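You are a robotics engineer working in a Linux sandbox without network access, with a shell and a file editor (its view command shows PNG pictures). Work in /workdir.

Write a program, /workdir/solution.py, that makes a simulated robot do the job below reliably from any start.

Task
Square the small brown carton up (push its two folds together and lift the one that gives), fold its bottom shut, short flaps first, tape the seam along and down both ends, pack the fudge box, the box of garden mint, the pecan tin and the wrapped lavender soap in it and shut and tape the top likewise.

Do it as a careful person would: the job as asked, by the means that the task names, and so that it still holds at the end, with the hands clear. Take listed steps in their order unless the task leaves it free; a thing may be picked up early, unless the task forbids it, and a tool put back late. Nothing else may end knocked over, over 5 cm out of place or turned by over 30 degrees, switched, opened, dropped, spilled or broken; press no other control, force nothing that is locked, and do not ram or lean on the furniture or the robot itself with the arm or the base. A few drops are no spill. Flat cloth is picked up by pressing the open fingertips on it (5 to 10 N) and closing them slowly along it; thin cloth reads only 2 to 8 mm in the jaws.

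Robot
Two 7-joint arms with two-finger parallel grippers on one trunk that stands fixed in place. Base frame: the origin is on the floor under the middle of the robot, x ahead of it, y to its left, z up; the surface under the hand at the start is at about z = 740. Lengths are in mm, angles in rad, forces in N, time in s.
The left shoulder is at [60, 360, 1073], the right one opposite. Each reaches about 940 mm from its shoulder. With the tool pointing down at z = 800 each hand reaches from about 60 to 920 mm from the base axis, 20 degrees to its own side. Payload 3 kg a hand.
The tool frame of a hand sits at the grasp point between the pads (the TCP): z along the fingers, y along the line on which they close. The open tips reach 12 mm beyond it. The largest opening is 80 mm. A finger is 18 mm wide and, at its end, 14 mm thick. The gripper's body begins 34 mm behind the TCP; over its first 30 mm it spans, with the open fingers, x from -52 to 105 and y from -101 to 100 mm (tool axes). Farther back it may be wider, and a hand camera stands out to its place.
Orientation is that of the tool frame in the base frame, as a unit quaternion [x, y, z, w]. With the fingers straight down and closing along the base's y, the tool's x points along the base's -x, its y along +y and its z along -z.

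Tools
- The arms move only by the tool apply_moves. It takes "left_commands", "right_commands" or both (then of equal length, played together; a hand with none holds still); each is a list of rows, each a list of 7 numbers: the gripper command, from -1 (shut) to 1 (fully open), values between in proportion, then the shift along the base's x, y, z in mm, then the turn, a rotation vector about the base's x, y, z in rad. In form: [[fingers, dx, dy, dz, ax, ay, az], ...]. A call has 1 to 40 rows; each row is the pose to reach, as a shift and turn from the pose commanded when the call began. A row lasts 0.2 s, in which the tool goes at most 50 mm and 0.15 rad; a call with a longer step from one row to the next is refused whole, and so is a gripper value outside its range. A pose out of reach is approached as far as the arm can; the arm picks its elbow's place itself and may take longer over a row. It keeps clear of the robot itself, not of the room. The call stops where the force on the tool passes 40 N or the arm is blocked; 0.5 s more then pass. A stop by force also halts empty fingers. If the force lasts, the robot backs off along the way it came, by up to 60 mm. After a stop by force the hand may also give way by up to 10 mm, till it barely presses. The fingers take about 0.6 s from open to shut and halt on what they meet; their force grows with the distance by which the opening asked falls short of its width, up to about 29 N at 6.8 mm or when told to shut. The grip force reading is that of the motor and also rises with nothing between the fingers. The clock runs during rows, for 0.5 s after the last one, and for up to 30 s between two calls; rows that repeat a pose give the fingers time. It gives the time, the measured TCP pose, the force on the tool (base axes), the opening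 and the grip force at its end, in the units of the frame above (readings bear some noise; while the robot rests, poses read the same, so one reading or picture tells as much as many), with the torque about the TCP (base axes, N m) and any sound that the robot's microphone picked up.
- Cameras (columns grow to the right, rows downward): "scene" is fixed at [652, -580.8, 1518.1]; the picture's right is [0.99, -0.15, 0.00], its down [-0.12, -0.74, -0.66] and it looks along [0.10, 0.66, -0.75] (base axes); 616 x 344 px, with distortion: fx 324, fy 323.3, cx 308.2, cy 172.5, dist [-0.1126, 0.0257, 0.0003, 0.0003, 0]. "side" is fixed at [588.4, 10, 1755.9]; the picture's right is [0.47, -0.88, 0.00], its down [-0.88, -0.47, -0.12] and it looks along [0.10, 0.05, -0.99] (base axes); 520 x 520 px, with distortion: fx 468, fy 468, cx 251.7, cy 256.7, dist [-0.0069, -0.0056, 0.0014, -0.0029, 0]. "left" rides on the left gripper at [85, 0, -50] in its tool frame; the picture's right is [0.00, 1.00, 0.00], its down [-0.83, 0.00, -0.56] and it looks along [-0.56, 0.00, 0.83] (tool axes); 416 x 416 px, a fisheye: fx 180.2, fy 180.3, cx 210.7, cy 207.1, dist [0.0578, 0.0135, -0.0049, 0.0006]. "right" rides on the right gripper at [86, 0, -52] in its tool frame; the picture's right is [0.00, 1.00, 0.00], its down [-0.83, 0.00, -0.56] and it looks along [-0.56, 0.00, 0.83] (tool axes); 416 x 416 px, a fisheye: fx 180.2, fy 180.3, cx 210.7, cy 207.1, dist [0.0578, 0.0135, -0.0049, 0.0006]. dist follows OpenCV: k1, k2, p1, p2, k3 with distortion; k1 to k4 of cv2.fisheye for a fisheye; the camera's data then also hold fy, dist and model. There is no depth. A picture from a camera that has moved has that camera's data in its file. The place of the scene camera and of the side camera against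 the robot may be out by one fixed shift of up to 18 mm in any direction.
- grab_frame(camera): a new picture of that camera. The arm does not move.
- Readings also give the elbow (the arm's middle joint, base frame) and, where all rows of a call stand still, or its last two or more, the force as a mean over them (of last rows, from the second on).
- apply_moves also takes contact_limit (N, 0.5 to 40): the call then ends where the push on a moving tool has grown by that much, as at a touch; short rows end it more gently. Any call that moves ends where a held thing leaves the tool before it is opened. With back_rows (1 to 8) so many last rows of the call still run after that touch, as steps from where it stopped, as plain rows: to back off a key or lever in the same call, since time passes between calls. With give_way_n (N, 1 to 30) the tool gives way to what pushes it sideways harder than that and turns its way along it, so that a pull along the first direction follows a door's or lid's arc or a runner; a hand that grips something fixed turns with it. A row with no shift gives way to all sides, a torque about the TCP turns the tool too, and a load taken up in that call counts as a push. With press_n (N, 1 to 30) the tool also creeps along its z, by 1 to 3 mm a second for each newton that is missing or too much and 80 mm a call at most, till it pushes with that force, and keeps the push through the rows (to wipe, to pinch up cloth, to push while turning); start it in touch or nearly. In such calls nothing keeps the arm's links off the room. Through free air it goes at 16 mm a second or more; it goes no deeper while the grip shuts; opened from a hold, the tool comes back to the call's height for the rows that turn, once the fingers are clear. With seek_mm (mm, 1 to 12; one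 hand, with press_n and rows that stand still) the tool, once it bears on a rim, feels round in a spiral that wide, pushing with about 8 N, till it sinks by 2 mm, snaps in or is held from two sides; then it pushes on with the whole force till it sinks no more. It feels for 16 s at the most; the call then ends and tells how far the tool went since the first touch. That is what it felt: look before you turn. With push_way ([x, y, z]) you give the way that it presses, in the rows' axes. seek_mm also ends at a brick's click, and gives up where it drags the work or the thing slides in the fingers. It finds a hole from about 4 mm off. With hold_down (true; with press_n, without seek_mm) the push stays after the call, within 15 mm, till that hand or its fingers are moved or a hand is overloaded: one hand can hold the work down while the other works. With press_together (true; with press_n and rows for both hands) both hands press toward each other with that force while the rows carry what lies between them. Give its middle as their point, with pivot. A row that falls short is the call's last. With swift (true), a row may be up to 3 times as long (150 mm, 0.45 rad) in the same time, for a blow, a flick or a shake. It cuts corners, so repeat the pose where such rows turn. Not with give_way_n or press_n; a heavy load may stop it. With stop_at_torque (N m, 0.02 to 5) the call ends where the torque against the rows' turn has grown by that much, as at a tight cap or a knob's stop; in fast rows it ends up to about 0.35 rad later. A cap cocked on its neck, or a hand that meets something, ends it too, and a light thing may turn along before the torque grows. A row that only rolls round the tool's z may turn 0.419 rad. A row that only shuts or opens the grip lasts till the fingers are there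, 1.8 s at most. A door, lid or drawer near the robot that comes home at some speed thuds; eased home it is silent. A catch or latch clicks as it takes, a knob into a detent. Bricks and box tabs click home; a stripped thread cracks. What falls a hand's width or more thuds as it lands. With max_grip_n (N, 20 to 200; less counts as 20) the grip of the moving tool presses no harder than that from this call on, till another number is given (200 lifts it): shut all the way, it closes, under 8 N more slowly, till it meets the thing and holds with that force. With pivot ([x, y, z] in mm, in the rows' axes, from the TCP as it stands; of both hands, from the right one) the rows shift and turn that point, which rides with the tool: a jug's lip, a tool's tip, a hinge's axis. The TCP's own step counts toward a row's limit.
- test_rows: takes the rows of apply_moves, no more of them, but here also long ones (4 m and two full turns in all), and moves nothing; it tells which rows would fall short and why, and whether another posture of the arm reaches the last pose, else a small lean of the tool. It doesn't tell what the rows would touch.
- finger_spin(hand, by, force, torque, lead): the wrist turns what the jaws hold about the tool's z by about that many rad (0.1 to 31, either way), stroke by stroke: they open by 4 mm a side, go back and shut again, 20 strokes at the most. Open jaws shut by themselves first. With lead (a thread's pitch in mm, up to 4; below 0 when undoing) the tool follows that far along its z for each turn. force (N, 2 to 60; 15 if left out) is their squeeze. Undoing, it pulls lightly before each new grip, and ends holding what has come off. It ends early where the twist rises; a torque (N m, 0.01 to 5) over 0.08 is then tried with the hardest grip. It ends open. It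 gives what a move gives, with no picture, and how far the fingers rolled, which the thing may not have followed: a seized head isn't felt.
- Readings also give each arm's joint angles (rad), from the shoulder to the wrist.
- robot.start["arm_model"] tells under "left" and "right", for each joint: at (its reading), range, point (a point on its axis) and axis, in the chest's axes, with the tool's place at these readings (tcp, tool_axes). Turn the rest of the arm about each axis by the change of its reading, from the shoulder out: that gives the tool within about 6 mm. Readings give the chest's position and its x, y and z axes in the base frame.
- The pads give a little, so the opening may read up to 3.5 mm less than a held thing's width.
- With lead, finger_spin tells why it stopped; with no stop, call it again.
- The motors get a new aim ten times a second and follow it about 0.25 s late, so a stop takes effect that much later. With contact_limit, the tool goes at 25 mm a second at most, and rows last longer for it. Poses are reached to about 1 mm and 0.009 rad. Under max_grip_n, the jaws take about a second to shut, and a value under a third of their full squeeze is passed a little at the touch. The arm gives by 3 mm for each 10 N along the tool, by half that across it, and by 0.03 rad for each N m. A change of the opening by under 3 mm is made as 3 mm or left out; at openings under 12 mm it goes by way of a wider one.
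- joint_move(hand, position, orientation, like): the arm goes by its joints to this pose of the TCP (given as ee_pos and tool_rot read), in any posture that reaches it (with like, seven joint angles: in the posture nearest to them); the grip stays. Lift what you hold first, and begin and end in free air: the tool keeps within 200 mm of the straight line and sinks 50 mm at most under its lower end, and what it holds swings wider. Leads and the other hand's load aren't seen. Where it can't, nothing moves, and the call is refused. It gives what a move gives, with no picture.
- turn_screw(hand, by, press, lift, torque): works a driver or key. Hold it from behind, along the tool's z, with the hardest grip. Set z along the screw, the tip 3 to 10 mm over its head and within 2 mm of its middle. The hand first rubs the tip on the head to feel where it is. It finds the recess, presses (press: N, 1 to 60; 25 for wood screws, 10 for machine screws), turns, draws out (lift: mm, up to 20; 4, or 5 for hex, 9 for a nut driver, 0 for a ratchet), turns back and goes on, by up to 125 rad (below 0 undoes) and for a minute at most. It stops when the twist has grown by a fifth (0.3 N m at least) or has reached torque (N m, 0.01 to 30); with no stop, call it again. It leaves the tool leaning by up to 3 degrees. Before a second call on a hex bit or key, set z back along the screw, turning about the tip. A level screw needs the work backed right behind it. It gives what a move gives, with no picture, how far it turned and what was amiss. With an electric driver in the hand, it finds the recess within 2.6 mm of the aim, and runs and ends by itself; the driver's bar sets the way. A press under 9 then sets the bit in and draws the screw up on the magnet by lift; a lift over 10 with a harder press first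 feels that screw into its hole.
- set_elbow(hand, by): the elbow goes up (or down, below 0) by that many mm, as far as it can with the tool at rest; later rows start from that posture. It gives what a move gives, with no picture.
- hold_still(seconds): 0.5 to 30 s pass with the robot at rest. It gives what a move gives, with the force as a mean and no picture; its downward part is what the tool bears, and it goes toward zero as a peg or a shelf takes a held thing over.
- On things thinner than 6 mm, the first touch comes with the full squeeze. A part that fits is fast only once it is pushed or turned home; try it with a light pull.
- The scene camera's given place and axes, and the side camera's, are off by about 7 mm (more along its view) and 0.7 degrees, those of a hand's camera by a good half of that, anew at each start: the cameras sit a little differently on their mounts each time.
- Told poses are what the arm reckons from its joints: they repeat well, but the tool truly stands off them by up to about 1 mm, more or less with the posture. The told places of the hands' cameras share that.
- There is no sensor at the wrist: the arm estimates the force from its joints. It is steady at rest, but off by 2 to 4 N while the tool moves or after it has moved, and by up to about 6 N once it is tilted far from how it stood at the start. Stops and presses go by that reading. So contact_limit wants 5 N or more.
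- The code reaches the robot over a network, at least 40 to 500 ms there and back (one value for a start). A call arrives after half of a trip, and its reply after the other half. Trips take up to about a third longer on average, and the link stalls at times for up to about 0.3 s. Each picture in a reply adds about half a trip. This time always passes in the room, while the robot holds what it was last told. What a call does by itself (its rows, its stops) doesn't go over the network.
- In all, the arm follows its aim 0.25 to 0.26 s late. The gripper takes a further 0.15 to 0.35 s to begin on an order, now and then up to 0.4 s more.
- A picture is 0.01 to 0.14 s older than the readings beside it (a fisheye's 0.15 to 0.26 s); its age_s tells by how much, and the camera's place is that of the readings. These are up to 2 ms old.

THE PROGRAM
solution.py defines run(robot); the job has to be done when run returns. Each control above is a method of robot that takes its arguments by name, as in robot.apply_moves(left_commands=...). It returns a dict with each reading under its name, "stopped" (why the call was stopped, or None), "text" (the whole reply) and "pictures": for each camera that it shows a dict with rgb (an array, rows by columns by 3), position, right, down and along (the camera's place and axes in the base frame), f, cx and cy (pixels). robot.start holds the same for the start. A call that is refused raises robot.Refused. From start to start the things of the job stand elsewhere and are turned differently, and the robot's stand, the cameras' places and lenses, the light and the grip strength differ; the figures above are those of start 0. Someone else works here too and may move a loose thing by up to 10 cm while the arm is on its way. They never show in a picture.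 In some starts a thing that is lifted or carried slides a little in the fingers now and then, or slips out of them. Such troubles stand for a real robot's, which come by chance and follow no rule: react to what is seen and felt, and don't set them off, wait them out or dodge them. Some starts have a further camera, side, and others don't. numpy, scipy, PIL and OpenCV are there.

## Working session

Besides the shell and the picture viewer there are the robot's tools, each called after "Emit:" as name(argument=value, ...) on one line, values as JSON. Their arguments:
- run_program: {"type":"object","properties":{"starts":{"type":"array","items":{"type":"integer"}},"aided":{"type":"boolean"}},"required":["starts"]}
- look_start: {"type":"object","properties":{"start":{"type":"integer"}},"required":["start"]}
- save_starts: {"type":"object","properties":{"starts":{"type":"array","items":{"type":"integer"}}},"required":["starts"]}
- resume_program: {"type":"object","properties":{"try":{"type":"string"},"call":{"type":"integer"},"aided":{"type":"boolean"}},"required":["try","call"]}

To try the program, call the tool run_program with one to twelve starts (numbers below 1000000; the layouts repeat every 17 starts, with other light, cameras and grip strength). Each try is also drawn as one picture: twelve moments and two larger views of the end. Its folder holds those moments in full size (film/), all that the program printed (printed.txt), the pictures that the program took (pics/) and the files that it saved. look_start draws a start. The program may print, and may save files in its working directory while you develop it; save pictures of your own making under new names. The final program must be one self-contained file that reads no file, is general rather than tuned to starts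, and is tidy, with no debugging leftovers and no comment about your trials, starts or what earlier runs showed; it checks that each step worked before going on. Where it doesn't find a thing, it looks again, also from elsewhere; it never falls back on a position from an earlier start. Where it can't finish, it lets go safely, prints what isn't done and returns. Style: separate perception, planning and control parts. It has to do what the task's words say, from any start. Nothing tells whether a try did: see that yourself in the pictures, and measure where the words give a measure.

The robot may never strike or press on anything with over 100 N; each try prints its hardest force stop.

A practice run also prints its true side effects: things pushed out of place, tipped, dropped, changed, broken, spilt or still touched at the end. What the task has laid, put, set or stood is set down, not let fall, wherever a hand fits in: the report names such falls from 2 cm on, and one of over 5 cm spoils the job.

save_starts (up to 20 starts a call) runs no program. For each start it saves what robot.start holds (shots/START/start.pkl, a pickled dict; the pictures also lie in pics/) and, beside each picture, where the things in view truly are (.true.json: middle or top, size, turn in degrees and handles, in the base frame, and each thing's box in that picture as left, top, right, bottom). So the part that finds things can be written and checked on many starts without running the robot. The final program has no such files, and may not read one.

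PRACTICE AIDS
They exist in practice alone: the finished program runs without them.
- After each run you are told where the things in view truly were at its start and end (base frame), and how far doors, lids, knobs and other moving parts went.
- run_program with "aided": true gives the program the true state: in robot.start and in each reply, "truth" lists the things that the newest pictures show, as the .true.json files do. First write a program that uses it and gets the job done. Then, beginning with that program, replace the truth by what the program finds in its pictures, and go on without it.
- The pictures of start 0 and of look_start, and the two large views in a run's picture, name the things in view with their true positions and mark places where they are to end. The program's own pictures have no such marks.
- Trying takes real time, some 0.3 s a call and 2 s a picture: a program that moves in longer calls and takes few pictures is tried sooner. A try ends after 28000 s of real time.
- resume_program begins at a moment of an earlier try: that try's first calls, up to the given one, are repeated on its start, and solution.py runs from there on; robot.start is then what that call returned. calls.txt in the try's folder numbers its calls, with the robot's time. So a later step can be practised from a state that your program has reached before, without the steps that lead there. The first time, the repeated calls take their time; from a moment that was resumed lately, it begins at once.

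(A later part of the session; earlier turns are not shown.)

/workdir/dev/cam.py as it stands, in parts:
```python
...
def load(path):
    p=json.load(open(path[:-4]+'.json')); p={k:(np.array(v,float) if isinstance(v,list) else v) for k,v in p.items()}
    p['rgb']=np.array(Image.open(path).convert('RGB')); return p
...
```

```bash
cd /workdir; cat dev/lib0.py
```

```text
import math, time, json, pickle
import numpy as np, cv2
from scipy.spatial.transform import Rotation as Rot, Slerp
np.set_printoptions(precision=1, suppress=True, linewidth=160)
def V(*a): return np.array(a, float)
def unit(v): v=np.asarray(v,float); return v/np.linalg.norm(v)
def frame(z, y):
    """tool rotation matrix from finger direction z and closing line y"""
    z=unit(z); y=np.asarray(y,float); y=unit(y-z*(y@z)); return np.column_stack([np.cross(y,z),y,z])
def rz(deg): return Rot.from_euler('z',deg,degrees=True).as_matrix()
def rax(ax,deg): return Rot.from_rotvec(unit(ax)*math.radians(deg)).as_matrix()
DOWN=frame((0,0,-1),(0,1,0))
HANDS=('left','right'); DBG=0
def turn(A,B): return np.linalg.norm(Rot.from_matrix(B@A.T).as_rotvec())
def angles(h,R):
    """swing (x, y) from straight down and twist about the vertical, the twist within the wrist's range"""
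    z=R[:,2]; ax=np.cross(V(0,0,-1),z); n=np.linalg.norm(ax); sw=ax/n*math.atan2(n,-z[2]) if n>1e-9 else ax
    T=Rot.from_rotvec(-sw).as_matrix()@R@DOWN.T; mid=math.radians(-78 if h=='left' else 62)
    return V(sw[0],sw[1],(math.atan2(T[1,0],T[0,0])-mid+math.pi)%(2*math.pi)-math.pi+mid)
def from_angles(a): return Rot.from_rotvec((a[0],a[1],0)).as_matrix()@rz(math.degrees(a[2]))@DOWN
class Rig:
    def __init__(s, robot):
        s.r=robot; s.last=robot.start; s.n=0
        s.p={h:np.array(s.last[h+'_ee_pos'],float) for h in HANDS}
        s.R={h:Rot.from_quat(s.last[h+'_tool_rot']).as_matrix() for h in HANDS}
        s.g={h:(s.last[h+'_gripper_width'] if s.last[h+'_grip_force']<8 else 0) for h in HANDS}
        s.truth={}
        s.note(s.last)
    def note(s,o):
        s.cur=o.get('truth') or []
        for t in (o.get('truth') or []):
            if isinstance(t,dict) and 'name' in t: s.truth[t['name']]=t
    def pos(s,h): return np.array(s.last[h+'_ee_pos'],float)
    def rot(s,h): return Rot.from_quat(s.last[h+'_tool_rot']).as_matrix()
    def force(s,h): return np.array(s.last[h+'_ft_force'],float)
    def sync(s,h): s.p[h]=s.pos(h); s.R[h]=s.rot(h)
    def play(s, paths, **kw):
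        """paths: hand -> list of (p,R,g)"""
        n=max(len(v) for v in paths.values())
        for h in paths:
            k=len(s.line(h,*paths[h][0],step=48,astep=0.145))
            if k>1: paths={a:s.line(a,*paths[a][0],n=k)+paths[a][1:] for a in paths}
        n=max(len(v) for v in paths.values())
        for i in range(0,n,40):
            args={}
            for h,v in paths.items():
                v=v+[v[-1]]*(n-len(v))
                args[h+'_commands']=[[float(np.clip(g/40-1,-1,1))]+[float(a) for a in p-s.p[h]]+[float(a) for a in Rot.from_matrix(R@s.R[h].T).as_rotvec()] for p,R,g in v[i:i+40]]
                s._end=getattr(s,'_end',{}); s._end[h]=v[i:i+40][-1]
            o=s.r.apply_moves(**args,**kw); s.last=o; s.note(o)
            for h in paths:
                s.p[h],s.R[h],s.g[h]=s._end[h]
            extra=[l for l in o['text'].split('\n') if not l.startswith(('time_s','left_','right_','chest','left joints','right joints','truth','stops so far'))]
            if any('heard' in l for l in extra): print('   ',[l for l in extra if 'heard' in l][0][:100])
            for h in paths:
                if np.linalg.norm(s.pos(h)-s.p[h])>5+0.7*np.linalg.norm(s.force(h)) and not o['stopped']: print('   SHORT',h,s.pos(h)-s.p[h],' / '.join(extra)[:200]); s.sync(h); assert not getattr(s,'strict',0),'short'
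            if o['stopped']:
                (None if 'contact_limit' in kw else print('   STOP',o['stopped'][:100]))
                for h in paths: s.sync(h)
                return False
        return True
    def line(s,h,p=None,R=None,g=None,step=40,astep=0.12,frm=None,n=None):
        p0,R0,g0=frm if frm else (s.p[h],s.R[h],s.g[h])
        p=p0 if p is None else np.asarray(p,float); R=R0 if R is None else R; g=g0 if g is None else g
        a,b=angles(h,R0),angles(h,R); f=lambda t: from_angles(a+(b-a)*t)
        if R0[2,2]>-0.5 and R[2,2]>-0.5: rv=Rot.from_matrix(R@R0.T).as_rotvec(); f=lambda t: Rot.from_rotvec(rv*t).as_matrix()@R0
        tot=max(turn(f(k/8),f((k+1)/8)) for k in range(8))*8
        if n is None: n=max(1,math.ceil(np.linalg.norm(p-p0)/step),math.ceil(tot/astep))
        return [(p0+(p-p0)*k/n,f(k/n),g) for k in range(1,n+1)]
    def via(s,h,pts,step=40,astep=0.12):
        out=[];frm=None
        for q in pts:
            q=tuple(q)+(None,)*(3-len(q))
            out+=s.line(h,*q,step=step,astep=astep,frm=frm); frm=out[-1]
        return out
    def go(s,h,p=None,R=None,g=None,step=40,astep=0.12,**kw):
        return s.play({h:s.line(h,p,R,g,step,astep)},**kw)
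    def go2(s,L,Rr,step=40,astep=0.12,**kw):
        a=s.line('left',*L,step=step,astep=astep); b=s.line('right',*Rr,step=step,astep=astep); n=max(len(a),len(b))
        return s.play({'left':s.line('left',*L,n=n),'right':s.line('right',*Rr,n=n)},**kw)
    def snap(s,cam,name=None):
        o=s.r.grab_frame(camera=cam); s.note(o)
        return o['pictures'][cam]
    def show(s,tag=''):
        o=s.last
        print(tag,'t=%.1f'%o['time_s'],*[f"| {h[0]} p={s.pos(h)} e={s.pos(h)-s.p[h]} F={s.force(h)} w={o[h+'_gripper_width']} gf={o[h+'_grip_force']}" for h in HANDS])

def view(cam,target,right=(0,1,0)):
    a=unit(target-cam); y=np.array(right,float); y=unit(y-a*(a@y)); d=np.cross(a,y)
    R=frame(0.83*a-0.56*d,y)
    return cam-R@V(86,0,-52),R

def ang(g,tag='',cam=None,hands='lr'):
    if cam: g.snap(cam)
    T=g.truth; cur={t['name'] for t in g.cur}
    def a(n):
        n='small brown carton '+n
        return ('%.1f' if 'left wall' in n else '%.0f')%(T[n]['now']+0.001) if n in cur else '?'
    w=[a(n+' wall') for n in ('left','right','back')]
    s='W '+','.join(w)+' B '+','.join(a(n+' bottom flap') for n in ('left','right','front','back'))+' T '+','.join(a(n+' top flap') for n in ('left','right','front','back'))
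    c=T.get('small brown carton inside'); c2=T.get('small brown carton') if 'small brown carton' in cur else None
    hs=''.join(f" |{h[0]} {np.round(g.pos(h)).astype(int).tolist()} F{np.round(g.force(h)).astype(int).tolist()} w{g.last[h+'_gripper_width']:.0f}" for h in HANDS if h[0] in hands)
    print('[%s]'%tag,s,'in',[int(x) for x in c['top']],int(c['yaw']),('t%d'%c2['tilt']) if c2 else '',hs.replace(', ',','))
Z=V(0,0,1)
def gun(g,tag='',cam=None):
    if cam: g.snap(cam)
    t=[t for t in g.cur if t['name']=='blue tape gun']
    R=g.rot('right'); p=g.pos('right')
    if not t: print(tag,'gun unseen F',g.force('right')); return
    t=t[0]
    print(tag,'gun c',R.T@(V(*t['centre'])-p),'h',R.T@(V(*t['handles'][0])-p),'yaw',t['yaw'],'tilt',t['tilt'],t['foot_top_z'],'F',g.force('right'),'T',g.last['right_torque'],'w',g.last['right_gripper_width'])
GRIP=V(-33,-17,-2); ROLLER=V(139,-48,0)
def gun_ori(heading,psi): return rz(heading)@rax((0,1,0),psi)@rax((1,0,0),90)
def gun_pose(roller,G): return roller+G@(GRIP-ROLLER),G@DOWN,0
def gun_low(G):
    """height of the gun's origin when its nose rests on z=0"""
    n=G.T@Z
    return -min((ROLLER+V(0,0,z))@n-r*np.hypot(n[0],n[1]) for z,r in ((-29,10),(-25,12)))
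def take_gun(g):
    t=g.truth['blue tape gun']; G0=rz(t['yaw']); C=V(*t['centre'])
    p=C+G0@GRIP
    g.go('right',p+V(0,0,70),G0@DOWN,44); g.go('right',p,step=20); g.go('right',g=0); gun(g,'shut')
    G1=gun_ori(t['yaw'],50); rv=Rot.from_matrix(G1@G0.T).as_rotvec()
    nose=C+G0@(ROLLER+V(0,0,-29)); path=[]
    for k in range(1,21):
        G=Rot.from_rotvec(rv*k/20).as_matrix()@G0
        o=nose-G@(ROLLER+V(0,0,-29)); o[2]=740+gun_low(G)+max(0,k-13)*8
        path.append((o+G@GRIP,G@DOWN,0))
    g.play({'right':path[:13]}); gun(g,'half'); g.play({'right':path[13:]}); gun(g,'up')
def sq_frames(g):
    c=g.truth['small brown carton inside']; yaw=c['yaw']
    u=rz(yaw)@V(1,0,0); v=rz(yaw)@V(0,1,0)
    return V(c['top'][0],c['top'][1],740)+45*v,u,v
def tipR(i,al):
    """shut hand leaning back by al degrees from the way i that it pushes, camera up and ahead"""
    t=math.radians(al); z=-Z*math.cos(t)+i*math.sin(t); x=i*math.cos(t)+Z*math.sin(t)
    return frame(z,np.cross(z,x))
def tip(p,i,al):
    R=tipR(i,al); return p-9*R[:,0]-12*R[:,2],R,0
def sq_stage(O,u,th,shift):
    t=math.radians(th); A=O+u*(-105+shift)+Z*3.5
    e=u*math.cos(t)+Z*math.sin(t); n=-u*math.sin(t)+Z*math.cos(t)
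    C=A+210*u+150*e
    return A,C,e,n
def sq_left(O,u,th,k):
    t=math.radians(th); A,C,e,n=sq_stage(O,u,th,150*(1-math.cos(t))); al=float(np.clip(th-18,0,52))
    hh=1.5+18*math.sin(math.radians(al))
    return tip(A+u*(k-3.5*math.sin(t)+(max(0,hh-5)/math.tan(t)))+Z*(hh-3.5),u,al)
def sq_right(O,u,th,k):
    t=math.radians(th); A,C,e,n=sq_stage(O,u,th,150*(1-math.cos(t)))
    return tip(C+u*(3.5*math.sin(t)-k)-Z*7.2,-u,-4)
def claw(u,top,be=15,w=70):
    """open hand over a corner: the outer pad at the corner's u, the inner fingertip at its height"""
    t=math.radians(be); z=-Z*math.cos(t)-u*math.sin(t); R=frame(z,-u)
    return top-u*w/math.cos(t)-w/2*R[:,1]-12*z,R,w
def pass1(g,O,u,v):
    g.go2(tip(O-125*u+120*Z,u,0),tip(O+275*u+120*Z,-u,-4)); g.go2(tip(O-115*u+1.5*Z,u,0),tip(O+265*u+1.5*Z,-u,-4),step=20)
    g.go2(sq_left(O,u,2,14),sq_right(O,u,2,14),step=3); ang(g,2)
    K=lambda th: np.interp(th,[6,12,20,30,40,55],[14,11,6,3,2,1])
    for ths in (range(4,21,2),range(23,81,3)):
        g.play({'left':[sq_left(O,u,th,K(th)) for th in ths],'right':[sq_right(O,u,th,K(th)) for th in ths]}); ang(g,ths[-1])
    ths=range(76,19,-4)
    g.play({'left':[sq_left(O,u,th,-3) for th in ths],'right':[sq_right(O,u,th,-3) for th in ths]}); ang(g,'rest')
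def pass2(g,O,u,v,top=140):
    def corner(th,shift=None):
        t=math.radians(th); A,C,e,n=sq_stage(O,u,th,150*(1-math.cos(t)) if shift is None else shift)
        return C+3.5*Z+u*3.5*math.sin(t)
    g.go('right',g.p['right']+u*8+Z*40); g.go('right',*claw(u,corner(25)+u*10+Z*30)); g.go('right',*claw(u,corner(25)+u*10+Z*3),step=15)
    K=lambda th: np.interp(th,[20,40,55],[4,2,1])
    ths=range(25,89,3)
    g.play({'left':[sq_left(O,u,th,K(th)) for th in ths],'right':[claw(u,corner(th)-u*(K(th)+4*th/90)+Z*1) for th in ths]}); ang(g,ths[-1])
    g.play({'right':[(g.p['right'],g.R['right'],70)]*5},press_n=15,push_way=[0,0,-1],hold_down=True); ang(g,'press'); 
    g.go('left',g.p['left']-u*60+Z*150,step=20); ang(g,'alone')
    sh=150*(1-math.cos(math.radians(88)))
    dz=g.pos('right')[2]-claw(u,corner(88))[0][2]; print('dz',dz); g.sync('right')
    def at(th,up): return claw(u,corner(th,sh)+u*(-4+(18/math.tan(math.radians(180-th)) if th>90 else 0))+Z*up)
    for th in range(100,top+1,10):
        g.go('right',*at(th,dz-3*(th<120)),step=6); ang(g,th,hands='r')
    for th in (125,110,95,85):
        p,R,w=at(th,dz+6); g.go('right',p+u*5,step=6); ang(g,th,hands='r')
    g.go('right',g.p['right']+Z*60+u*10); ang(g,'free',hands='')
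def side_hand(point,a,d,tilt=30,w=50):
    """open hand whose fingertips bear on a wall at point, pushing along a, the wrist raised toward d"""
    t=math.radians(tilt); z=a*math.cos(t)-d*math.sin(t); x=a*math.sin(t)+d*math.cos(t)
    R=frame(z,np.cross(z,x)); return point-9*x-12*z,R,w
def roll_box(g,c,a,half,off,deg,c_end,lift,sq=4):
    """squeeze the box at centre c between the hands along a (left to right) and roll it by deg about a"""
    d=rax(a,-deg/2)@Z
    def hands(c,Q,gap): return [side_hand(c+Q@(off+s*a*(half+gap)),-s*Q@a,Q@d) for s in (-1,1)]
    I=np.eye(3)
    g.go2(*hands(c+Z*90,I,30)); g.go2(*hands(c,I,20)); g.go2(*hands(c,I,-sq),step=5); ang(g,'hold')
    way=[(c+Z*lift*k/3,I) for k in (1,2,3)]+[(c+Z*lift+(c_end+Z*25-c-Z*lift)*k/16,rax(a,deg*k/16)) for k in range(1,17)]
    P=[hands(cc,Q,-sq) for cc,Q in way]
    for i in range(0,len(P),4 if DBG else 99):
        Q=P[i:i+(4 if DBG else 99)]; g.play({'left':[p[0] for p in Q],'right':[p[1] for p in Q]}); ang(g,'roll %d'%i)
        if DBG: print('   err',*[(g.pos(h)-g.p[h],np.degrees(Rot.from_matrix(g.rot(h)@g.R[h].T).as_rotvec())) for h in HANDS])
    Q=rax(a,deg); g.go2(*hands(c_end+Z*1,Q,-sq),step=5); ang(g,'down'); g.go2(*hands(c_end+Z*1,Q,20),step=5); g.go2(*hands(c_end+Z*140,Q,60))
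def park(g,y=0):
    g.go2((V(480,330,1100),DOWN,80),(V(480,-420,1100),DOWN,80))
def parts(g,end='bottom'):
    for n in ('left','right','front','back'):
        t=g.truth.get('small brown carton %s %s flap'%(n,end)); t and print('  ',n,t['pivot'],t['axis'],t['now'])
def box_fit(T):
    """centre, axes (u,v,w) and wall angle from the true parts"""
    N='small brown carton'; th=90
    for n in ('left','right','back'):
        if N+' %s wall'%n in T: th=T[N+' %s wall'%n]['now']; th=180-th if n=='back' else th
    t=math.radians(th); e=V(math.cos(t),0,math.sin(t)); n=V(math.sin(t),0,-math.cos(t))
    mid={'front':-75*e-1.75*Z,'back':75*e+1.75*Z,'left':V(-105,0,0)-1.75*n,'right':V(105,0,0)+1.75*n}
    A=[];B=[]
    for s,m in mid.items():
        k=N if s=='front' else N+' %s wall'%s
        if k in T: A.append(m); B.append(T[k]['centre'])
        for end,sg in (('bottom',-1),('top',1)):
            k=N+' %s %s flap'%(s,end)
            if k in T: A.append(m+V(0,sg*(50.5 if s in('front','back') else 47),0)); B.append(T[k]['pivot'])
    A=np.array(A,float);B=np.array(B,float)
    if len(A)<3: return None
    Q=Rot.align_vectors(B-B.mean(0),A-A.mean(0))[0].as_matrix()
    return B.mean(0)-Q@A.mean(0),Q,th
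def look_box(g,cams=('side','scene')):
    T={}
    for c in cams:
        g.snap(c); T.update({t['name']:t for t in g.cur})
    g.cur=list(T.values()); return box_fit(T)
def ang(g,tag='',cam=None,hands='lr'):
    if cam: look_box(g,(cam,) if isinstance(cam,str) else cam)
    T={t['name']:t for t in g.cur}; b=box_fit(T)
    def a(n):
        n='small brown carton '+n
        return '%.0f'%(T[n]['now']+0.001) if n in T else '?'
    s='B '+','.join(a(n+' bottom flap') for n in ('left','right','front','back'))+' T '+','.join(a(n+' top flap') for n in ('left','right','front','back'))
    if b: s='W%.1f '%b[2]+s+' c%s u%.0f/%.0f v%.0f'%(np.round(b[0]).astype(int).tolist(),math.degrees(math.atan2(b[1][1,0],b[1][0,0])),math.degrees(math.asin(b[1][2,0])),math.degrees(math.asin(np.clip(b[1][2,1],-1,1))))
    hs=''.join(f" |{h[0]} {np.round(g.pos(h)).astype(int).tolist()} F{np.round(g.force(h)).astype(int).tolist()}" for h in HANDS if h[0] in hands)
    print('[%s]'%tag,(s+hs).replace(', ',','))
def flat_axes(Q):
    u=unit(Q[:,0]*V(1,1,0)); return u,np.cross(Z,u)
def tip_up(g,h,c,u,v,dbg=True):
    """pinch the upper near flap of the lying tube and stand the tube on its far flaps"""
    hinge=c-50.5*v+76.75*Z; R=frame(v,Z if h=='left' else -Z); p=hinge-50*v
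    g.go(h,p-70*v+Z*60,R,50); g.go(h,p-70*v); g.go(h,p,step=20); g.go(h,g=0); ang(g,'pinch','side',hands=h[0])
    piv=c+125.5*v; piv[2]=740; arm=p-piv
    path=[]
    for a in range(5,91,5):
        Q=rax(u,-a); back=200*min(1,a/45)
        path.append((piv-back*v+Q@arm,Q@R,0))
    for i in range(0,18,3 if dbg else 18):
        g.play({h:path[i:i+(3 if dbg else 18)]}); ang(g,'tip%d'%(5*i+15),'side' if i in(6,15) else None,hands=h[0])
def probe(g,h,poses):
    rows=[[0]+[float(a) for a in p-g.p[h]]+[float(a) for a in Rot.from_matrix(R@g.R[h].T).as_rotvec()] for p,R in [x[:2] for x in poses]]
    o=g.r.test_rows(**{h+'_commands':rows}); return o['text']
def hinge(c,u,v,name,up=True):
    """hinge middle, inward direction of an upper flap of the standing box (u,v level; 'u+','u-','v+','v-')"""
    s=1 if name[1]=='+' else -1
    if name[0]=='u': return c+s*106.75*u+47*Z,-s*u
    return c+s*76.75*v+50.5*Z,-s*v
def flap_dirs(i,deg):
    t=math.radians(deg); return Z*math.cos(t)+i*math.sin(t), -i*math.cos(t)+Z*math.sin(t)   # along, outer normal
def touch(point,n,R,w=0):
    """TCP that puts the fingertips' nearest corner on the plane through point with normal n"""
    m=R.T@n; s=-np.clip(m*8,-1,1)*V(9,14+w/2,0)+V(0,0,12)
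    return point-R@s
def stand_axes(Q):
    u=unit(Q[:,0]*V(1,1,0)); return u,np.cross(Z,u)

def cam_down(d):
    """hand straight down with its camera toward d"""
    return frame(-Z,np.cross(-Z,d))
def lean(R,d,deg):
    """R with the wrist leaning toward d"""
    return rax(np.cross(Z,d),deg)@R
def short_pose(c,u,v,s,deg,hand,r=None,gap=0):
    """shut hand on the short flap at end s, folded by deg"""
    H,i=hinge(c,u,v,'u+' if s>0 else 'u-'); side=np.cross(Z,-i)*hand
    R=lean(cam_down(-i*math.cos(math.radians(50))+side*math.sin(math.radians(50))),-i,15)
    d,n=flap_dirs(i,deg); r=np.interp(deg,[0,50,90,135],[62,55,38,30]) if r is None else r
    return touch(H+d*r+n*(1.75+gap)-side*14,n,R),R,0
def long_pose(c,u,v,s,deg,r=None,gap=0,w=50):
    H,i=hinge(c,u,v,'v+' if s>0 else 'v-'); R=lean(cam_down(-i),-i,25)
    d,n=flap_dirs(i,deg); r=np.interp(deg,[0,50,90],[64,56,40]) if r is None else r
    return touch(H+d*r+n*(1.75+gap),n,R,w),R,w
def both(g,q,**kw): return g.play({'left':[x[0] for x in q],'right':[x[1] for x in q]},**kw)
def up(q,h): return [(p+Z*h,R,w) for p,R,w in q]

def edge_fold(g,h,H,i,R,w,top=90,dbg=True,sink=3):
    """press on a flap's edge and draw it inward"""
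    def at(a,sink=sink):
        d,n=flap_dirs(i,a); r=np.interp(a,[0,45,90],[75,75,60])
        tipc=H+d*r+n*1.75*min(1,a/20)-Z*sink
        return tipc+i*np.interp(a,[0,45],[-2,-5])*(-1)*0-12*R[:,2],R,w
    g.go(h,at(0,-60)[0],R,w); g.go(h,*at(0,-4)); g.go(h,*at(0),step=4); ang(g,'on',hands=h[0])
    A=[0,5,10,15,20,30,45,60,75,90]; A=[a for a in A if a<=top]
    for a0,a1 in zip(A,A[1:]):
        if not g.play({h:[at(a) for a in np.linspace(a0,a1,4)[1:]]}): break
        if dbg or a1 in (30,90): ang(g,a1,hands=h[0])
    g.play({h:[at(a,-3) for a in np.linspace(a1,a1*.4,6)]}); g.go(h,g.p[h]+Z*70)
def hold_flaps(g,c,u,v,at=-70,tilt=40,press=2):
    top=c+Z*52.25+u*at; R=lean(cam_down(-u),-u,tilt); p=touch(top,Z,R,0); p-=v*((p-top)@v)
    g.go('left',p+Z*110,R,80); g.go('left',p+Z*50); g.go('left',p-Z*press,step=8)

def carry(g,h,c,u,v,name,c2,hd2,cam):
    H,i=hinge(c,u,v,name); R=cam_down(cam); hd=math.degrees(math.atan2(u[1],u[0]))
    g.go(h,H+Z*130,R,40); g.go(h,H+Z*58,step=20); g.go(h,g=0)
    Y=rz(hd2-hd); g.go(h,V(c2[0],c2[1],c[2])+Y@(H+Z*60-c),Y@R,step=15,astep=.06)
    g.go(h,g.p[h]-Z*2); g.go(h,g=40); g.go(h,g.p[h]+Z*80)
def jn(g,h='right'): print('     q',np.round(g.last[h+'_joint angles'],2).tolist(),'elbow',np.round(g.last[h+'_elbow']).tolist())

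def gp(g,tag,cam='side'):
    g.snap(cam); t=[t for t in g.cur if t['name']=='blue tape gun']
    R=g.rot('right'); p=g.pos('right'); b=box_fit({t['name']:t for t in g.cur})
    s='gun? '
    if t:
        t=t[0]; c=V(*t['centre']); h=V(*t['handles'][0]); d=R.T@(c-h); s='c%s rel%.0f '%(np.round(R.T@(c-p)),math.degrees(math.atan2(d[1],-d[0])))
    print(tag,s,'box',np.round(b[0][:2]) if b else '?','F',np.round(g.force('right')),'Tz %.2f'%(R[:,2]@g.last['right_torque']),'w',g.last['right_gripper_width'],'L',np.round(g.force('left')))

def put_gun(g,C,yaw):
    G0=rz(yaw); G1=gun_ori(yaw,50); rv=Rot.from_matrix(G1@G0.T).as_rotvec()
    nose=C+G0@(ROLLER+V(0,0,-29)); path=[]
    for k in range(20,-1,-1):
        G=Rot.from_rotvec(rv*k/20).as_matrix()@G0
        o=nose-G@(ROLLER+V(0,0,-29)); o[2]=740+gun_low(G)+max(0,k-13)*8
        path.append((o+G@GRIP,G@DOWN,0))
    g.go('right',path[0][0]+Z*60,path[0][1]); g.go('right',*path[0]); g.play({'right':path}); gun(g,'down')
    g.go('right',g=44); g.go('right',g.p['right']+Z*120)
def wall_hand(point,a,d,tilt,w=60):
    p,R,w=side_hand(point,a,d,tilt,w)
    return (p if tilt>=0 else p-18*d+18*R[:,0]),R,w
def flip(g,c,u,v,end,sq=4):
    def hands(c,deg,gap):
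        Q=rax(v,-deg); lam=np.interp(deg,[0,80,180],[25,0,-45])
        return [wall_hand(c+Q@(-7*Z+s*v*(78.5+gap)),-s*v,Q@Z,lam) for s in (1,-1)]
    g.go2(*hands(c+Z*150,0,50)); g.go2(*hands(c,0,20)); jn(g,'left'); jn(g); g.go2(*hands(c,0,-sq),step=5); ang(g,'hold','side')
    g.go2(*hands(c+Z*60,0,-sq),step=15); ang(g,'lift','side')
    for a0 in range(0,180,45):
        both(g,[hands(c+Z*60+(end+Z*60-c-Z*60)*max(0,(a-90)/90),a,-sq) for a in range(a0+5,a0+46,5)]); ang(g,'roll%d'%(a0+45),'side')
    jn(g,'left'); jn(g)
    g.go2(*hands(end+Z*1,180,-sq),step=10); ang(g,'down','side'); g.go2(*hands(end+Z*1,180,20),step=5); g.go2(*hands(end+Z*200,180,60))

def quarter(g,c,v,off,d0,lam0,lam1,end,lift,sq=5):
    """squeeze the box (centre c) along v at the offset off and roll its top toward the robot by 90 degrees"""
    def hands(c,deg,gap):
        Q=rax(v,deg); lam=np.interp(deg,[0,90],[lam0,lam1])
        return [side_hand(c+Q@(off+s*v*(78.5+gap)),-s*v,Q@d0,lam,60) for s in (1,-1)]
    g.go2(*hands(c,0,20)); g.go2(*hands(c,0,-sq),step=8); ang(g,'hold','scene')
    g.go2(*hands(c+Z*lift,0,-sq),step=15); ang(g,'lift','scene')
    both(g,[hands(c+Z*lift+(end+Z*(lift+c[2]-end[2])-c-Z*lift)*a/90,a,-sq) for a in range(5,91,5)]); ang(g,'roll','scene')
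    jn(g,'left'); jn(g)
    g.go2(*hands(end+Z*1,90,-sq),step=10); ang(g,'down','scene'); g.go2(*hands(end+Z*1,90,20),step=8); ang(g,'free','scene')
    return hands

def near_axes(Q,hd):
    u=unit(Q[:,0]*V(1,1,0)); u=u*np.sign(u@rz(hd)[:,0]); return u,np.cross(Z,u)
def inner_pose(c,u,v,s,deg,gap=0,w=50):
    H,i=hinge(c,u,v,'v+' if s>0 else 'v-'); R=lean(cam_down(-i),-i,8)
    d,n=flap_dirs(i,deg); r=np.interp(-deg,[0,60,110],[56,52,48])
    return touch(H+d*r-n*(1.75+gap),-n,R,w),R,w
def spread(g,c,u,v,top=110,hold=3):
    P=lambda a,gap=0:[inner_pose(c,u,v,s,-a,gap) for s in (1,-1)]
    g.go2(*up(P(0,10),70)); g.go2(*P(0,10),step=15); ang(g,'in')
    both(g,[P(a) for a in range(0,51,5)]); ang(g,50,'scene')
    both(g,[P(a) for a in range(55,top+1,5)]); ang(g,top,'scene'); g.r.hold_still(seconds=hold)
    both(g,[P(a,4) for a in range(top-10,40,-10)]); g.go2(*up(P(45,4),90)); ang(g,'spread','scene')

ITEMS=(('fudge box',50,78,32,12,-6,27,790),('box of garden mint',72,48,40,24,40,0,789),('pecan tin',55,55,38,18,40,0,827),('wrapped lavender soap',50,74,26,10,-8,25,804))
def pick(g,name,wid,ln,ht,be,off):
    t=g.truth[name]; C=V(*t['centre']); k=0 if abs(t['size'][0]-ln)<1 else 1
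    d=rz(t['yaw'])[:,k]; away=unit((C-V(60,360,0))*V(1,1,0))
    d=away if wid==ln else d*np.sign(d@away)
    R=lean(cam_down(d),-d,be); p=C+d*off+Z*(ht/2+2)
    g.go('left',V(*g.p['left'][:2],max(985,g.p['left'][2]))); g.go('left',V(p[0],p[1],985),R,min(80,wid+20)); g.go('left',p+Z*25); g.go('left',p,step=10); g.go('left',g=0,max_grip_n=20)
    g.go('left',p+Z*30,step=15); g.go('left',V(p[0],p[1],985)); g.snap('left'); t=g.truth[name]
    print(name,'w',g.last['left_gripper_width'],g.last['left_grip_force'],'F',g.force('left'),'held at',V(*t['centre'])-g.pos('left'),t['tilt'])
def place(g,name,c,u,v,wid,be,v0,zT):
    R=lean(cam_down(v),-v,be); p=c+v*v0; p[2]=zT; q=p.copy(); q[2]=985
    g.go('left',q,R); q[2]=900; g.go('left',q,step=10); ok=g.go('left',p,step=8); f=g.force('left'); g.snap('left'); a=V(*g.truth[name]['centre'])
    g.go('left',g=min(80,wid+14)); q[2]=965; g.go('left',p+Z*30,step=10); g.go('left',q,step=25); g.snap('left'); t=g.truth[name]
    print('  placed',ok,f,'uv',(V(*t['centre'])-c)@np.c_[u,v],'z',t['foot_top_z'],'fell',a[2]-t['centre'][2],'tilt',t['tilt'],'yaw',t['yaw'])

def overfold(g,c,u,v,top=150,hold=10):
    P=lambda a,**k:(short_pose(c,u,v,-1,a,-1,**k),short_pose(c,u,v,1,a,-1,**k))
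    g.go2(*up(P(0,gap=15),80)); g.go2(*P(0,gap=15)); ang(g,'ready','scene')
    both(g,[P(a) for a in np.linspace(0,90,16)]); ang(g,90)
    both(g,[P(a,r=np.interp(a,[90,135],[38,36])) for a in np.linspace(95,top,12)]); ang(g,top,'scene'); g.r.hold_still(seconds=hold)
    both(g,[P(a,r=36,gap=2) for a in np.linspace(top,70,7)]); g.go2(*up(P(70,r=36),130)); ang(g,'rest','scene',hands='')

QH={'left':[0,0.1,0,2.0,0,0.95,0.0],'right':[0,0.1,0,2.0,0,0.95,0.0]}
def jm(g,h,p,R,like=None):
    o=g.r.joint_move(hand=h,position=[float(a) for a in p],orientation=[float(a) for a in Rot.from_matrix(R).as_quat()],like=like or QH[h]); g.last=o; g.sync(h); jn(g,h)
def pinch_pose(c,u,v,name,a,cam,r=55):
    H,i=hinge(c,u,v,name); d,n=flap_dirs(i,a); R=frame(-d,np.cross(-d,cam)); return H+d*r,R
def long_pose(c,u,v,s,deg,r=None,gap=0,w=50):
    H,i=hinge(c,u,v,'v+' if s>0 else 'v-'); lam=np.interp(deg,[-75,-40,0],[50,40,25]); R=lean(cam_down(-i),-i,lam)
    d,n=flap_dirs(i,deg); r=np.interp(deg,[0,50,90],[60,56,40]) if r is None else r
    if deg<-lam: return H+d*75+n*(1.75+gap)+R@V(9,0,15-12),R,w
    return H+d*r+n*(1.75+gap)+R@V(9*np.clip((65-deg)/7,-1,1),0,-12),R,w
```

```bash
cd /workdir; for f in e11 e12 e14 survey; do echo "=== $f"; cat dev/$f.py; done; echo; for r in runs/057* runs/058*; do echo "=== $r"; sed -n '/^def run/,$p' $r/solution.py; done; cat dev/cam.py; cat dev/mont.py
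```

```text
=== e11
def run(robot):
    g=Rig(robot); g.strict=1
    c,Q,th=look_box(g,('scene','side')); u,v=stand_axes(Q)
    d=unit(Z-u)
    g.go2(*[side_hand(c+Z*150+s*v*130,-s*v,d,10,60) for s in (1,-1)])
    c1=V(c[0],c[1],848.5)+u*15
    quarter(g,c,v,-u*35+d*9,d,10,0,c1,45)
    c2=V(c[0],c[1],792.25)
    H=quarter(g,c1,v,Z*45-u*35-u*9,-u,0,10,c2,25)
    g.go2(*H(c2+Z*200,90,60))
    park(g); ang(g,'end',('scene','side'))
=== e12
def run(robot):
    g=Rig(robot); g.strict=1
    c,Q,th=look_box(g,('scene','side')); u,v=near_axes(Q,0)
    spread(g,c,u,v,125)
    g.go('left',V(480,330,1100),DOWN,80)
    c,Q,th=look_box(g,('scene','side')); u,v=near_axes(Q,0)
    carry(g,'right',c,u,v,'u+',V(640,-110,0),-110,-v); jn(g); park(g)
    for name,wid,ln,ht,be,v0,off,zT in ITEMS:
        c,Q,th=look_box(g,('scene','side')); u,v=near_axes(Q,-90); ang(g,'box',hands='')
        pick(g,name,wid,ln,ht,be,off); place(g,name,c,u,v,wid,be,v0,zT)
    park(g); ang(g,'end',('scene','side'))
=== e14
def run(robot):
    g=Rig(robot); g.g['right']=0
    c,Q,th=look_box(g,('scene','side')); u,v=near_axes(Q,0); hd=math.degrees(math.atan2(u[1],u[0]))
    top=c+Z*52.25
    def at(a,z,psi): return gun_pose(top+u*a+Z*z,gun_ori(hd,psi))
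    def go(tag,a,z,psi,step=5,cam='side'): g.go('right',*at(a,z,psi),step=step); gp(g,tag,cam)
    go('near',128,-58,108); go('press',108,-58,108,3); go('-30',108,-30,108); go('-8',108,-8,108)
    go('edge',106,2,85); go('over',98,6,55); go('85',80,6,55)
    g.go('left',g.p['left']+Z*30-u*20); R=lean(cam_down(v),v,30); p=touch(top+v*58,Z,R,0)
    g.go('left',p+Z*50+v*60-u*70,R,40); g.go('left',p+Z*15); g.go('left',p-Z*8,step=5); gp(g,'hold')
    go('0',0,7,55,8); go('-95',-95,7,55,8); go('-108',-108,9,55); go('off',-125,10,30); go('turn',-126,-12,-20); go('press',-113,-12,-20,3)
    go('-55',-113,-55,-20); print('MARK',g.last['time_s'])
    go('back',-128,-58,20); go('p50',-128,-62,50); go('p70',-133,-62,70); go('d70',-133,-72,70); go('d80',-133,-80,70); go('p85',-136,-80,85); go('out',-160,-80,85)
    g.go('right',*at(-220,100,55)); g.go('right',*gun_pose(V(600,-380,950),gun_ori(0,55)))
    g.go('left',g.p['left']+Z*100,g=80)
    g.go('left',*view(top-u*260+Z*60+v*40,top-u*108-Z*30,v)); g.snap('left')
    g.go('left',top+Z*200+v*100,DOWN)
    g.go('left',*view(top+u*170+Z*130+v*60,top+u*108-Z*10,-v)); g.snap('left')
=== survey
import json
def run(robot):
    a=Arms(robot); T={}
    def look():
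        for h in HANDS:
            o=robot.grab_frame(camera=h); T.update({t['name']:t for t in o.get('truth') or []})
    a.move(Pose(vec(620,170,1170),DOWN,80),Pose(vec(620,-300,1170),DOWN,80)); look()
    c=vec(*T['small brown carton back wall']['centre'])+vec(*T['small brown carton left wall']['centre'])*5/7; c=c*7/12
    def near(h,p):
        s=vec(60,360*SIDE[h],p[2]); d=p-s; return s+d*min(1,760/np.linalg.norm(d))
    for z,tw in ((1000,90),(900,160),(900,20)):
        a.move(*[Pose(near(h,vec(c[0]-15,c[1]+175*SIDE[h],z)),about(Z,-SIDE[h]*tw)@DOWN,80) for h in HANDS]); look()
    t=vec(*T['wooden gift tray']['centre']); g=vec(*T['blue tape gun']['centre'])
    a.move(Pose(vec(t[0]+20,t[1],950),DOWN,80),Pose(vec(g[0]+30,g[1],950),DOWN,80)); look()
    json.dump(T,open('truth.json','w'))
    print(np.round(a.reading['left_joint angles'],2),np.round(a.reading['right_joint angles'],2),a.reading['time_s'])

=== runs/057_start8
def run(robot):
    g=Rig(robot); g.strict=1
    c,Q,th=look_box(g,('scene','side')); u,v=near_axes(Q,-90)
    jm(g,'right',V(480,-420,1100),DOWN)
    P=lambda a,r=55:pinch_pose(c,u,v,'v-',a,u,r)
    g.go('right',P(-70,130)[0]+Z*90,P(-70)[1],40); g.go('right',*P(-70,110)); g.go('right',*P(-70),step=15); jn(g); g.go('right',g=0); ang(g,'pinch','scene',hands='r')
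    g.play({'right':[P(a)+(0,) for a in range(-65,1,5)]}); ang(g,'0','scene',hands='r')
    hd=math.degrees(math.atan2(u[1],u[0])); c2=V(620,-110,c[2])
    path=[]
    for t in np.linspace(0,1,31)[1:]:
        Y=rz((-10-hd)*t); p,R=P(0); path.append((c+(c2-c)*t+Y@(p-c),Y@R,0))
    g.play({'right':path}); ang(g,'yaw','scene',hands='r'); jn(g)
    g.go('right',g=60); ang(g,'open','scene',hands='r'); g.go('right',g.p['right']+Z*80); park(g); ang(g,'free',('scene','side'))
    c,Q,th=look_box(g,('scene','side')); u,v=near_axes(Q,0)
    P=lambda a,b,**k:(long_pose(c,u,v,1,a,**k),long_pose(c,u,v,-1,b,**k))
    g.go2(*up(P(-85,-55,gap=10),130)); g.go2(*P(-85,-55,gap=10)); ang(g,'ready','scene')
    both(g,[P(a,min(-40,max(a,-55))) for a in np.linspace(-80,-40,9)]); ang(g,-40,'scene')
    both(g,[P(a,a) for a in np.linspace(-35,30,14)]); ang(g,30,'scene')
    both(g,[P(a,a) for a in np.linspace(35,90,12)]); ang(g,90,'scene'); robot.hold_still(seconds=5)
    both(g,[P(a,a,gap=3) for a in np.linspace(85,10,12)]); g.go2(*up(P(10,10,gap=3),90)); park(g); ang(g,'rest',('scene','side'))
=== runs/058_start8
def run(robot):
    g=Rig(robot); g.strict=1
    c,Q,th=look_box(g,('scene','side')); u,v=near_axes(Q,0)
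    jm(g,'right',V(480,-420,1100),DOWN); jm(g,'left',V(480,330,1100),DOWN)
    for h,name,a0,top in (('left','v+',-70,20),('right','v-',-20,30)):
        P=lambda a,r=55:pinch_pose(c,u,v,name,a,-u,r)
        g.go(h,P(a0,130)[0]+Z*90,P(a0)[1],50); g.go(h,*P(a0,110)); g.go(h,*P(a0),step=15); jn(g,h); g.go(h,g=0); ang(g,'pinch','scene',hands=h[0])
        g.play({h:[P(a)+(0,) for a in list(range(a0+5,top+1,5))+[top]*10+list(range(top,-1,-5))]}); g.go(h,g=60); ang(g,'open','scene',hands=h[0]);  g.go(h,g.p[h]+Z*80); park(g)
    c,Q,th=look_box(g,('scene','side')); u,v=near_axes(Q,0)
    P=lambda a,b,**k:(long_pose(c,u,v,1,a,**k),long_pose(c,u,v,-1,b,**k))
    g.go2(*up(P(0,0,gap=20),80)); g.go2(*P(0,0,gap=20)); ang(g,'ready','scene')
    both(g,[P(a,a) for a in np.linspace(0,30,7)]); ang(g,30,'scene')
    both(g,[P(a,a) for a in np.linspace(35,90,12)]); ang(g,90,'scene'); robot.hold_still(seconds=5)
    both(g,[P(a,a,gap=3) for a in np.linspace(85,20,12)]); g.go2(*up(P(20,20,gap=3),90)); park(g); ang(g,'rest',('scene','side'))
import json, numpy as np, cv2
from PIL import Image
def load(path):
    p=json.load(open(path[:-4]+'.json')); p={k:(np.array(v,float) if isinstance(v,list) else v) for k,v in p.items()}
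    p['rgb']=np.array(Image.open(path).convert('RGB')); return p
def project(pic,P):
    P=np.asarray(P,float); d=P-pic['position']
    x,y,z=d@pic['right'],d@pic['down'],d@pic['along']
    k=pic.get('dist',np.zeros(5)); fy=pic.get('fy',pic['f'])
    if pic.get('model')=='fisheye':
        r=np.hypot(x,y)+1e-9; t=np.arctan2(r,z); td=t*(1+k[0]*t**2+k[1]*t**4+k[2]*t**6+k[3]*t**8)
        a,b=x/r*td,y/r*td
    else:
        x,y=x/z,y/z; r2=x*x+y*y; f=1+k[0]*r2+k[1]*r2**2+k[4]*r2**3
        a=x*f+2*k[2]*x*y+k[3]*(r2+2*x*x); b=y*f+k[2]*(r2+2*y*y)+2*k[3]*x*y
    return np.stack([pic['cx']+pic['f']*a,pic['cy']+fy*b],-1)
def ortho(pic,o,ex,ey,xr,yr,res):
    X,Y=np.meshgrid(np.arange(xr[0],xr[1],res),np.arange(yr[1],yr[0],-res))
    uv=project(pic,o+X[...,None]*ex+Y[...,None]*ey).astype(np.float32)
    return cv2.remap(pic['rgb'],uv[...,0],uv[...,1],cv2.INTER_CUBIC)
import sys
from PIL import Image, ImageDraw
# mont.py out cols scale files...
out=sys.argv[1]; cols=int(sys.argv[2]); s=float(sys.argv[3]); fs=sys.argv[4:]
ims=[Image.open(f).convert('RGB') for f in fs]
ims=[i.resize((int(i.width*s),int(i.height*s)),Image.LANCZOS) for i in ims]
w=max(i.width for i in ims);h=max(i.height for i in ims)
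rows=(len(ims)+cols-1)//cols
M=Image.new('RGB',(w*cols,h*rows))
for k,i in enumerate(ims):
    d=ImageDraw.Draw(i); t=fs[k][-32:]; d.rectangle((0,0,6*len(t)+2,11),fill=(0,0,0)); d.text((1,0),t,fill=(255,255,0))
    M.paste(i,((k%cols)*w,(k//cols)*h))
M.save(out)
```

```bash
cd /workdir; cat dev/ik.py; cat dev/lay.py; ls runs | tail -30; ls shots/8 shots/8/*; python -c "
import json
d=json.load(open('shots/8/pics/000_side.true.json')) if __import__('os').path.exists('shots/8/pics/000_side.true.json') else None
print(d)
" | head -c 3000
```

```text
import pickle, numpy as np, math, sys
sys.path.insert(0,'/workdir/dev')
from lib0 import *
from scipy.optimize import least_squares
S=pickle.load(open('/workdir/shots/8/start.pkl','rb')); M=S['arm_model']; CH=np.array([0,0,1073.])
def rod(a,t):
    K=np.array([[0,-a[2],a[1]],[a[2],0,-a[0]],[-a[1],a[0],0]]); return np.eye(3)+math.sin(t)*K+(1-math.cos(t))*K@K
def fk(h,q):
    m=M[h]; R=np.eye(3); t=np.zeros(3); P=[];A=[]
    for i in range(7):
        a=unit(m['axis'][i]); p=np.array(m['point'][i]); P.append(R@p+t+CH); A.append(R@a)
        r=rod(a,q[i]-m['at'][i]); t=t+R@(p-r@p); R=R@r
    return R@np.array(m['tcp'])+t+CH,R@np.array(m['tool_axes']).T,np.array(P),np.array(A)
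def step(h,q,p,R,it=30):
    rg=np.array(M[h]['range']); q=np.array(q,float); mid=rg.mean(1); half=(rg[:,1]-rg[:,0])/2
    for _ in range(it):
        a,B,P,A=fk(h,q); e=np.r_[(p-a)/300,Rot.from_matrix(R@B.T).as_rotvec()]
        J=np.vstack([np.cross(A,a-P).T/300,A.T]); z=(q-mid)/half
        w=np.clip(1-np.abs(z)**8,0.02,1); Jw=J*w
        Ji=(w[:,None]*Jw.T)@np.linalg.inv(Jw@Jw.T+1e-4*np.eye(6))
        dq=Ji@e+(np.eye(7)-Ji@J)@(-0.08*z**3*half)
        q=np.clip(q+dq*min(1,0.2/(np.abs(dq).max()+1e-9)),rg[:,0],rg[:,1])
    a,B,P,A=fk(h,q)
    return q,np.linalg.norm(p-a),np.degrees(np.linalg.norm(Rot.from_matrix(R@B.T).as_rotvec())),P
def follow(h,poses,q=None,quiet=False,n=12):
    q=M[h]['at'] if q is None else q; out=[]
    for p,R in [x[:2] for x in poses]:
        p0,R0=fk(h,q)[:2]; rv=Rot.from_matrix(R@R0.T).as_rotvec()
        for k in range(1,n+1): q,e,ea,P=step(h,q,p0+(p-p0)*k/n,Rot.from_rotvec(rv*k/n).as_matrix()@R0,5 if k<n else 30)
        rg=np.array(M[h]['range']); mg=np.minimum(q-rg[:,0],rg[:,1]-q)
        out.append((e,ea,mg.min(),int(mg.argmin())+1))
        if not quiet: print(h,np.round(p),'err %.0f %.0f'%(e,ea),'q',np.round(q,2).tolist(),'margin %.2f j%d'%(mg.min(),mg.argmin()+1),'elbow',np.round(P[3]),'wrist',np.round(P[5]))
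    return q,out
import json,glob,sys,numpy as np,cv2
sys.path.insert(0,'dev'); from cam import *
ims=[]
for s in range(17):
    T={}
    for f in glob.glob(f'shots/{s}/pics/*.true.json'):
        for t in json.load(open(f))['things']: T[t['name']]=t
    def f(n):
        t=T.get(n); return '(%4d,%4d)%4d'%(*t['centre'][:2],t['yaw']) if t else '-'*15
    print(s,'carton',f('small brown carton'),'tray',f('wooden gift tray'),'gun',f('blue tape gun'),'leaf',f('carton leaflet'),len(glob.glob(f'shots/{s}/pics/*side.png')))
    c=glob.glob(f'shots/{s}/pics/*side.png') or glob.glob(f'shots/{s}/pics/*scene.png')
    im=ortho(load(c[0]),np.array([0,0,740.]),np.array([0,-1.,0]),np.array([1.,0,0]),(-520,720),(380,1120),4).copy()
    for x in (500,600,700,800,900): cv2.line(im,(0,(1120-x)//4),(8,(1120-x)//4),(255,255,0),1)
    cv2.line(im,(130,175),(130,185),(255,255,0),1); cv2.putText(im,str(s),(2,12),0,0.45,(0,255,255),1); ims.append(im)
ims+= [ims[0]*0]*3
Image.fromarray(np.vstack([np.hstack(ims[i:i+5]) for i in range(0,20,5)])).save('v/a.png')
043_start8
044_start8
045_start8
046_start8
047_start8
048_start8
049_start8
050_start8
051_start8
052_start8
053_start8
054_start8
055_start8
056_start8
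057_start8
058_start8
059_start8
060_start8
061_start8
062_start8
063_start8
064_start0
064_start1
064_start2
064_start3
064_start4
064_start5
064_start6
064_start7
064_start8
shots/8/start.pkl

shots/8:
pics
start.pkl

shots/8/pics:
000_left.json
000_left.png
000_left.true.json
000_right.json
000_right.png
000_right.true.json
000_scene.json
000_scene.png
000_scene.true.json
000_side.json
000_side.png
000_side.true.json
{'time_s': 0.0, 'things': [{'name': 'small brown carton', 'centre': [624.0, -102.0, 742.0], 'size': [210.0, 101.0, 4.0], 'yaw': -88.0, 'tilt': 0, 'foot_top_z': [740.0, 743.0]}, {'name': 'fudge box', 'centre': [643.0, 136.0, 760.0], 'size': [78.0, 50.0, 32.0], 'yaw': 53.0, 'tilt': 0, 'foot_top_z': [744.0, 776.0], 'box': [287, 315, 316, 356]}, {'name': 'small brown carton inside', 'top': [579.0, -103.0, 818.0], 'size': [198.0, 138.0], 'yaw': -88.0}, {'name': 'box of garden mint', 'centre': [564.0, 197.0, 764.0], 'size': [72.0, 48.0, 40.0], 'yaw': 53.0, 'tilt': 0, 'foot_top_z': [744.0, 784.0], 'box': [334, 314, 365, 352]}, {'name': 'pecan tin', 'centre': [702.0, 213.0, 763.0], 'size': [55.0, 55.0, 38.0], 'yaw': 53.0, 'tilt': 0, 'foot_top_z': [744.0, 782.0], 'box': [290, 370, 320, 399]}, {'name': 'wrapped lavender soap', 'centre': [626.0, 271.0, 757.0], 'size': [50.0, 74.0, 26.0], 'yaw': 53.0, 'tilt': 0, 'foot_top_z': [744.0, 770.0], 'box': [331, 368, 371, 395]}, {'name': 'small brown carton front bottom flap', 'centre': [535.0, -104.0, 742.0], 'handles': [[504.0, -71.0, 742.0]], 'moves': 'turns', 'axis': [-0.03, 1.0, 0.0], 'pivot': [573.0, -103.0, 742.0], 'now': 0.0, 'shut_open': [90.0, 0.0], 'box': [240, 198, 308, 267]}, {'name': 'small brown carton left bottom flap', 'centre': [538.0, -74.0, 748.0], 'handles': [[509.0, -98.0, 749.0]], 'moves': 'turns', 'axis':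 [0.03, -1.0, 0.03], 'pivot': [576.0, -73.0, 748.0], 'now': 0.0, 'shut_open': [90.0, 0.0], 'box': [239, 200, 307, 268]}, {'name': 'small brown carton back bottom flap', 'centre': [539.0, -254.0, 751.0], 'handles': [[510.0, -288.0, 751.0]], 'moves': 'turns', 'axis': [0.03, -1.0, 0.0], 'pivot': [577.0, -253.0, 751.0], 'now': 0.0, 'shut_open': [90.0, 0.0], 'box': [182, 138, 264, 218]}, {'name': 'wooden gift tray', 'centre': [631.0, 202.0, 745.0], 'size': [200.0, 210.0, 10.0], 'yaw': 53.0, 'tilt': 0, 'foot_top_z': [740.0, 750.0], 'box': [273, 307, 381, 410]}, {'name': 'small brown carton left wall', 'centre': [623.0, -71.0, 748.0], 'moves': 'turns', 'axis': [-1.0, -0.03, 0.0], 'pivot': [625.0, -146.0, 749.0], 'now': 2.0, 'shut_open': [90.0, 0.0], 'box': [207, 220, 284, 296]}, {'name': 'small brown carton back wall', 'centre': [628.0, -251.0, 751.0], 'moves': 'turns', 'axis': [-1.0, -0.03, 0.0], 'pivot': [630.0, -356.0, 749.0], 'now': 178.0, 'shut_open': [90.0, 0.0], 'box': [147, 156, 240, 247]}, {'name': 'small brown carton right bottom flap', 'centre': [543.0, -284.0, 744.0], 'handles': [[513.0, -261.0, 744.0]], 'moves': 'turns', 'axis': [-0.03, 1.0, -0.03], 'pivot': [582.0, -283.0, 744.0], 'now': -0.0, 'shut_open': [90.0, 0.0]}, {'name': 'small brown carton right wall', 'centre': [628.0, -282.0, 744.0], 'moves': 'turns', 'axis': [-1.0, -0.03, 0.0], 'pivot': [626.0, -206.0, 743.0], 'now': 2.0, 'shut_open': [90.0, 0.0]}, {'name': 'small brown carton left top flap', 'centre': [708.0, -69.0, 748.0], 'handles': [[737.0, -68.0, 748.0]], 'moves': 'turns', 'axis': [-0.03, 1.0, -0.03], 'pivot': [669.0, 
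```

```bash
cd /workdir; python dev/mont.py v/a.png 4 0.9 runs/064_start0/pics/002_left.png runs/064_start0/pics/003_right.png runs/064_start1/pics/002_left.png runs/064_start1/pics/003_right.png runs/064_start4/pics/002_left.png runs/064_start4/pics/003_right.png runs/064_start8/pics/002_left.png runs/064_start8/pics/003_right.png; python dev/lay.py >/dev/null; cp v/a.png v/lay.png; python dev/mont.py v/a.png 4 0.9 runs/064_start0/pics/002_left.png runs/064_start0/pics/003_right.png runs/064_start1/pics/002_left.png runs/064_start1/pics/003_right.png runs/064_start4/pics/002_left.png runs/064_start4/pics/003_right.png runs/064_start8/pics/002_left.png runs/064_start8/pics/003_right.png
```

```text
(no output)
```

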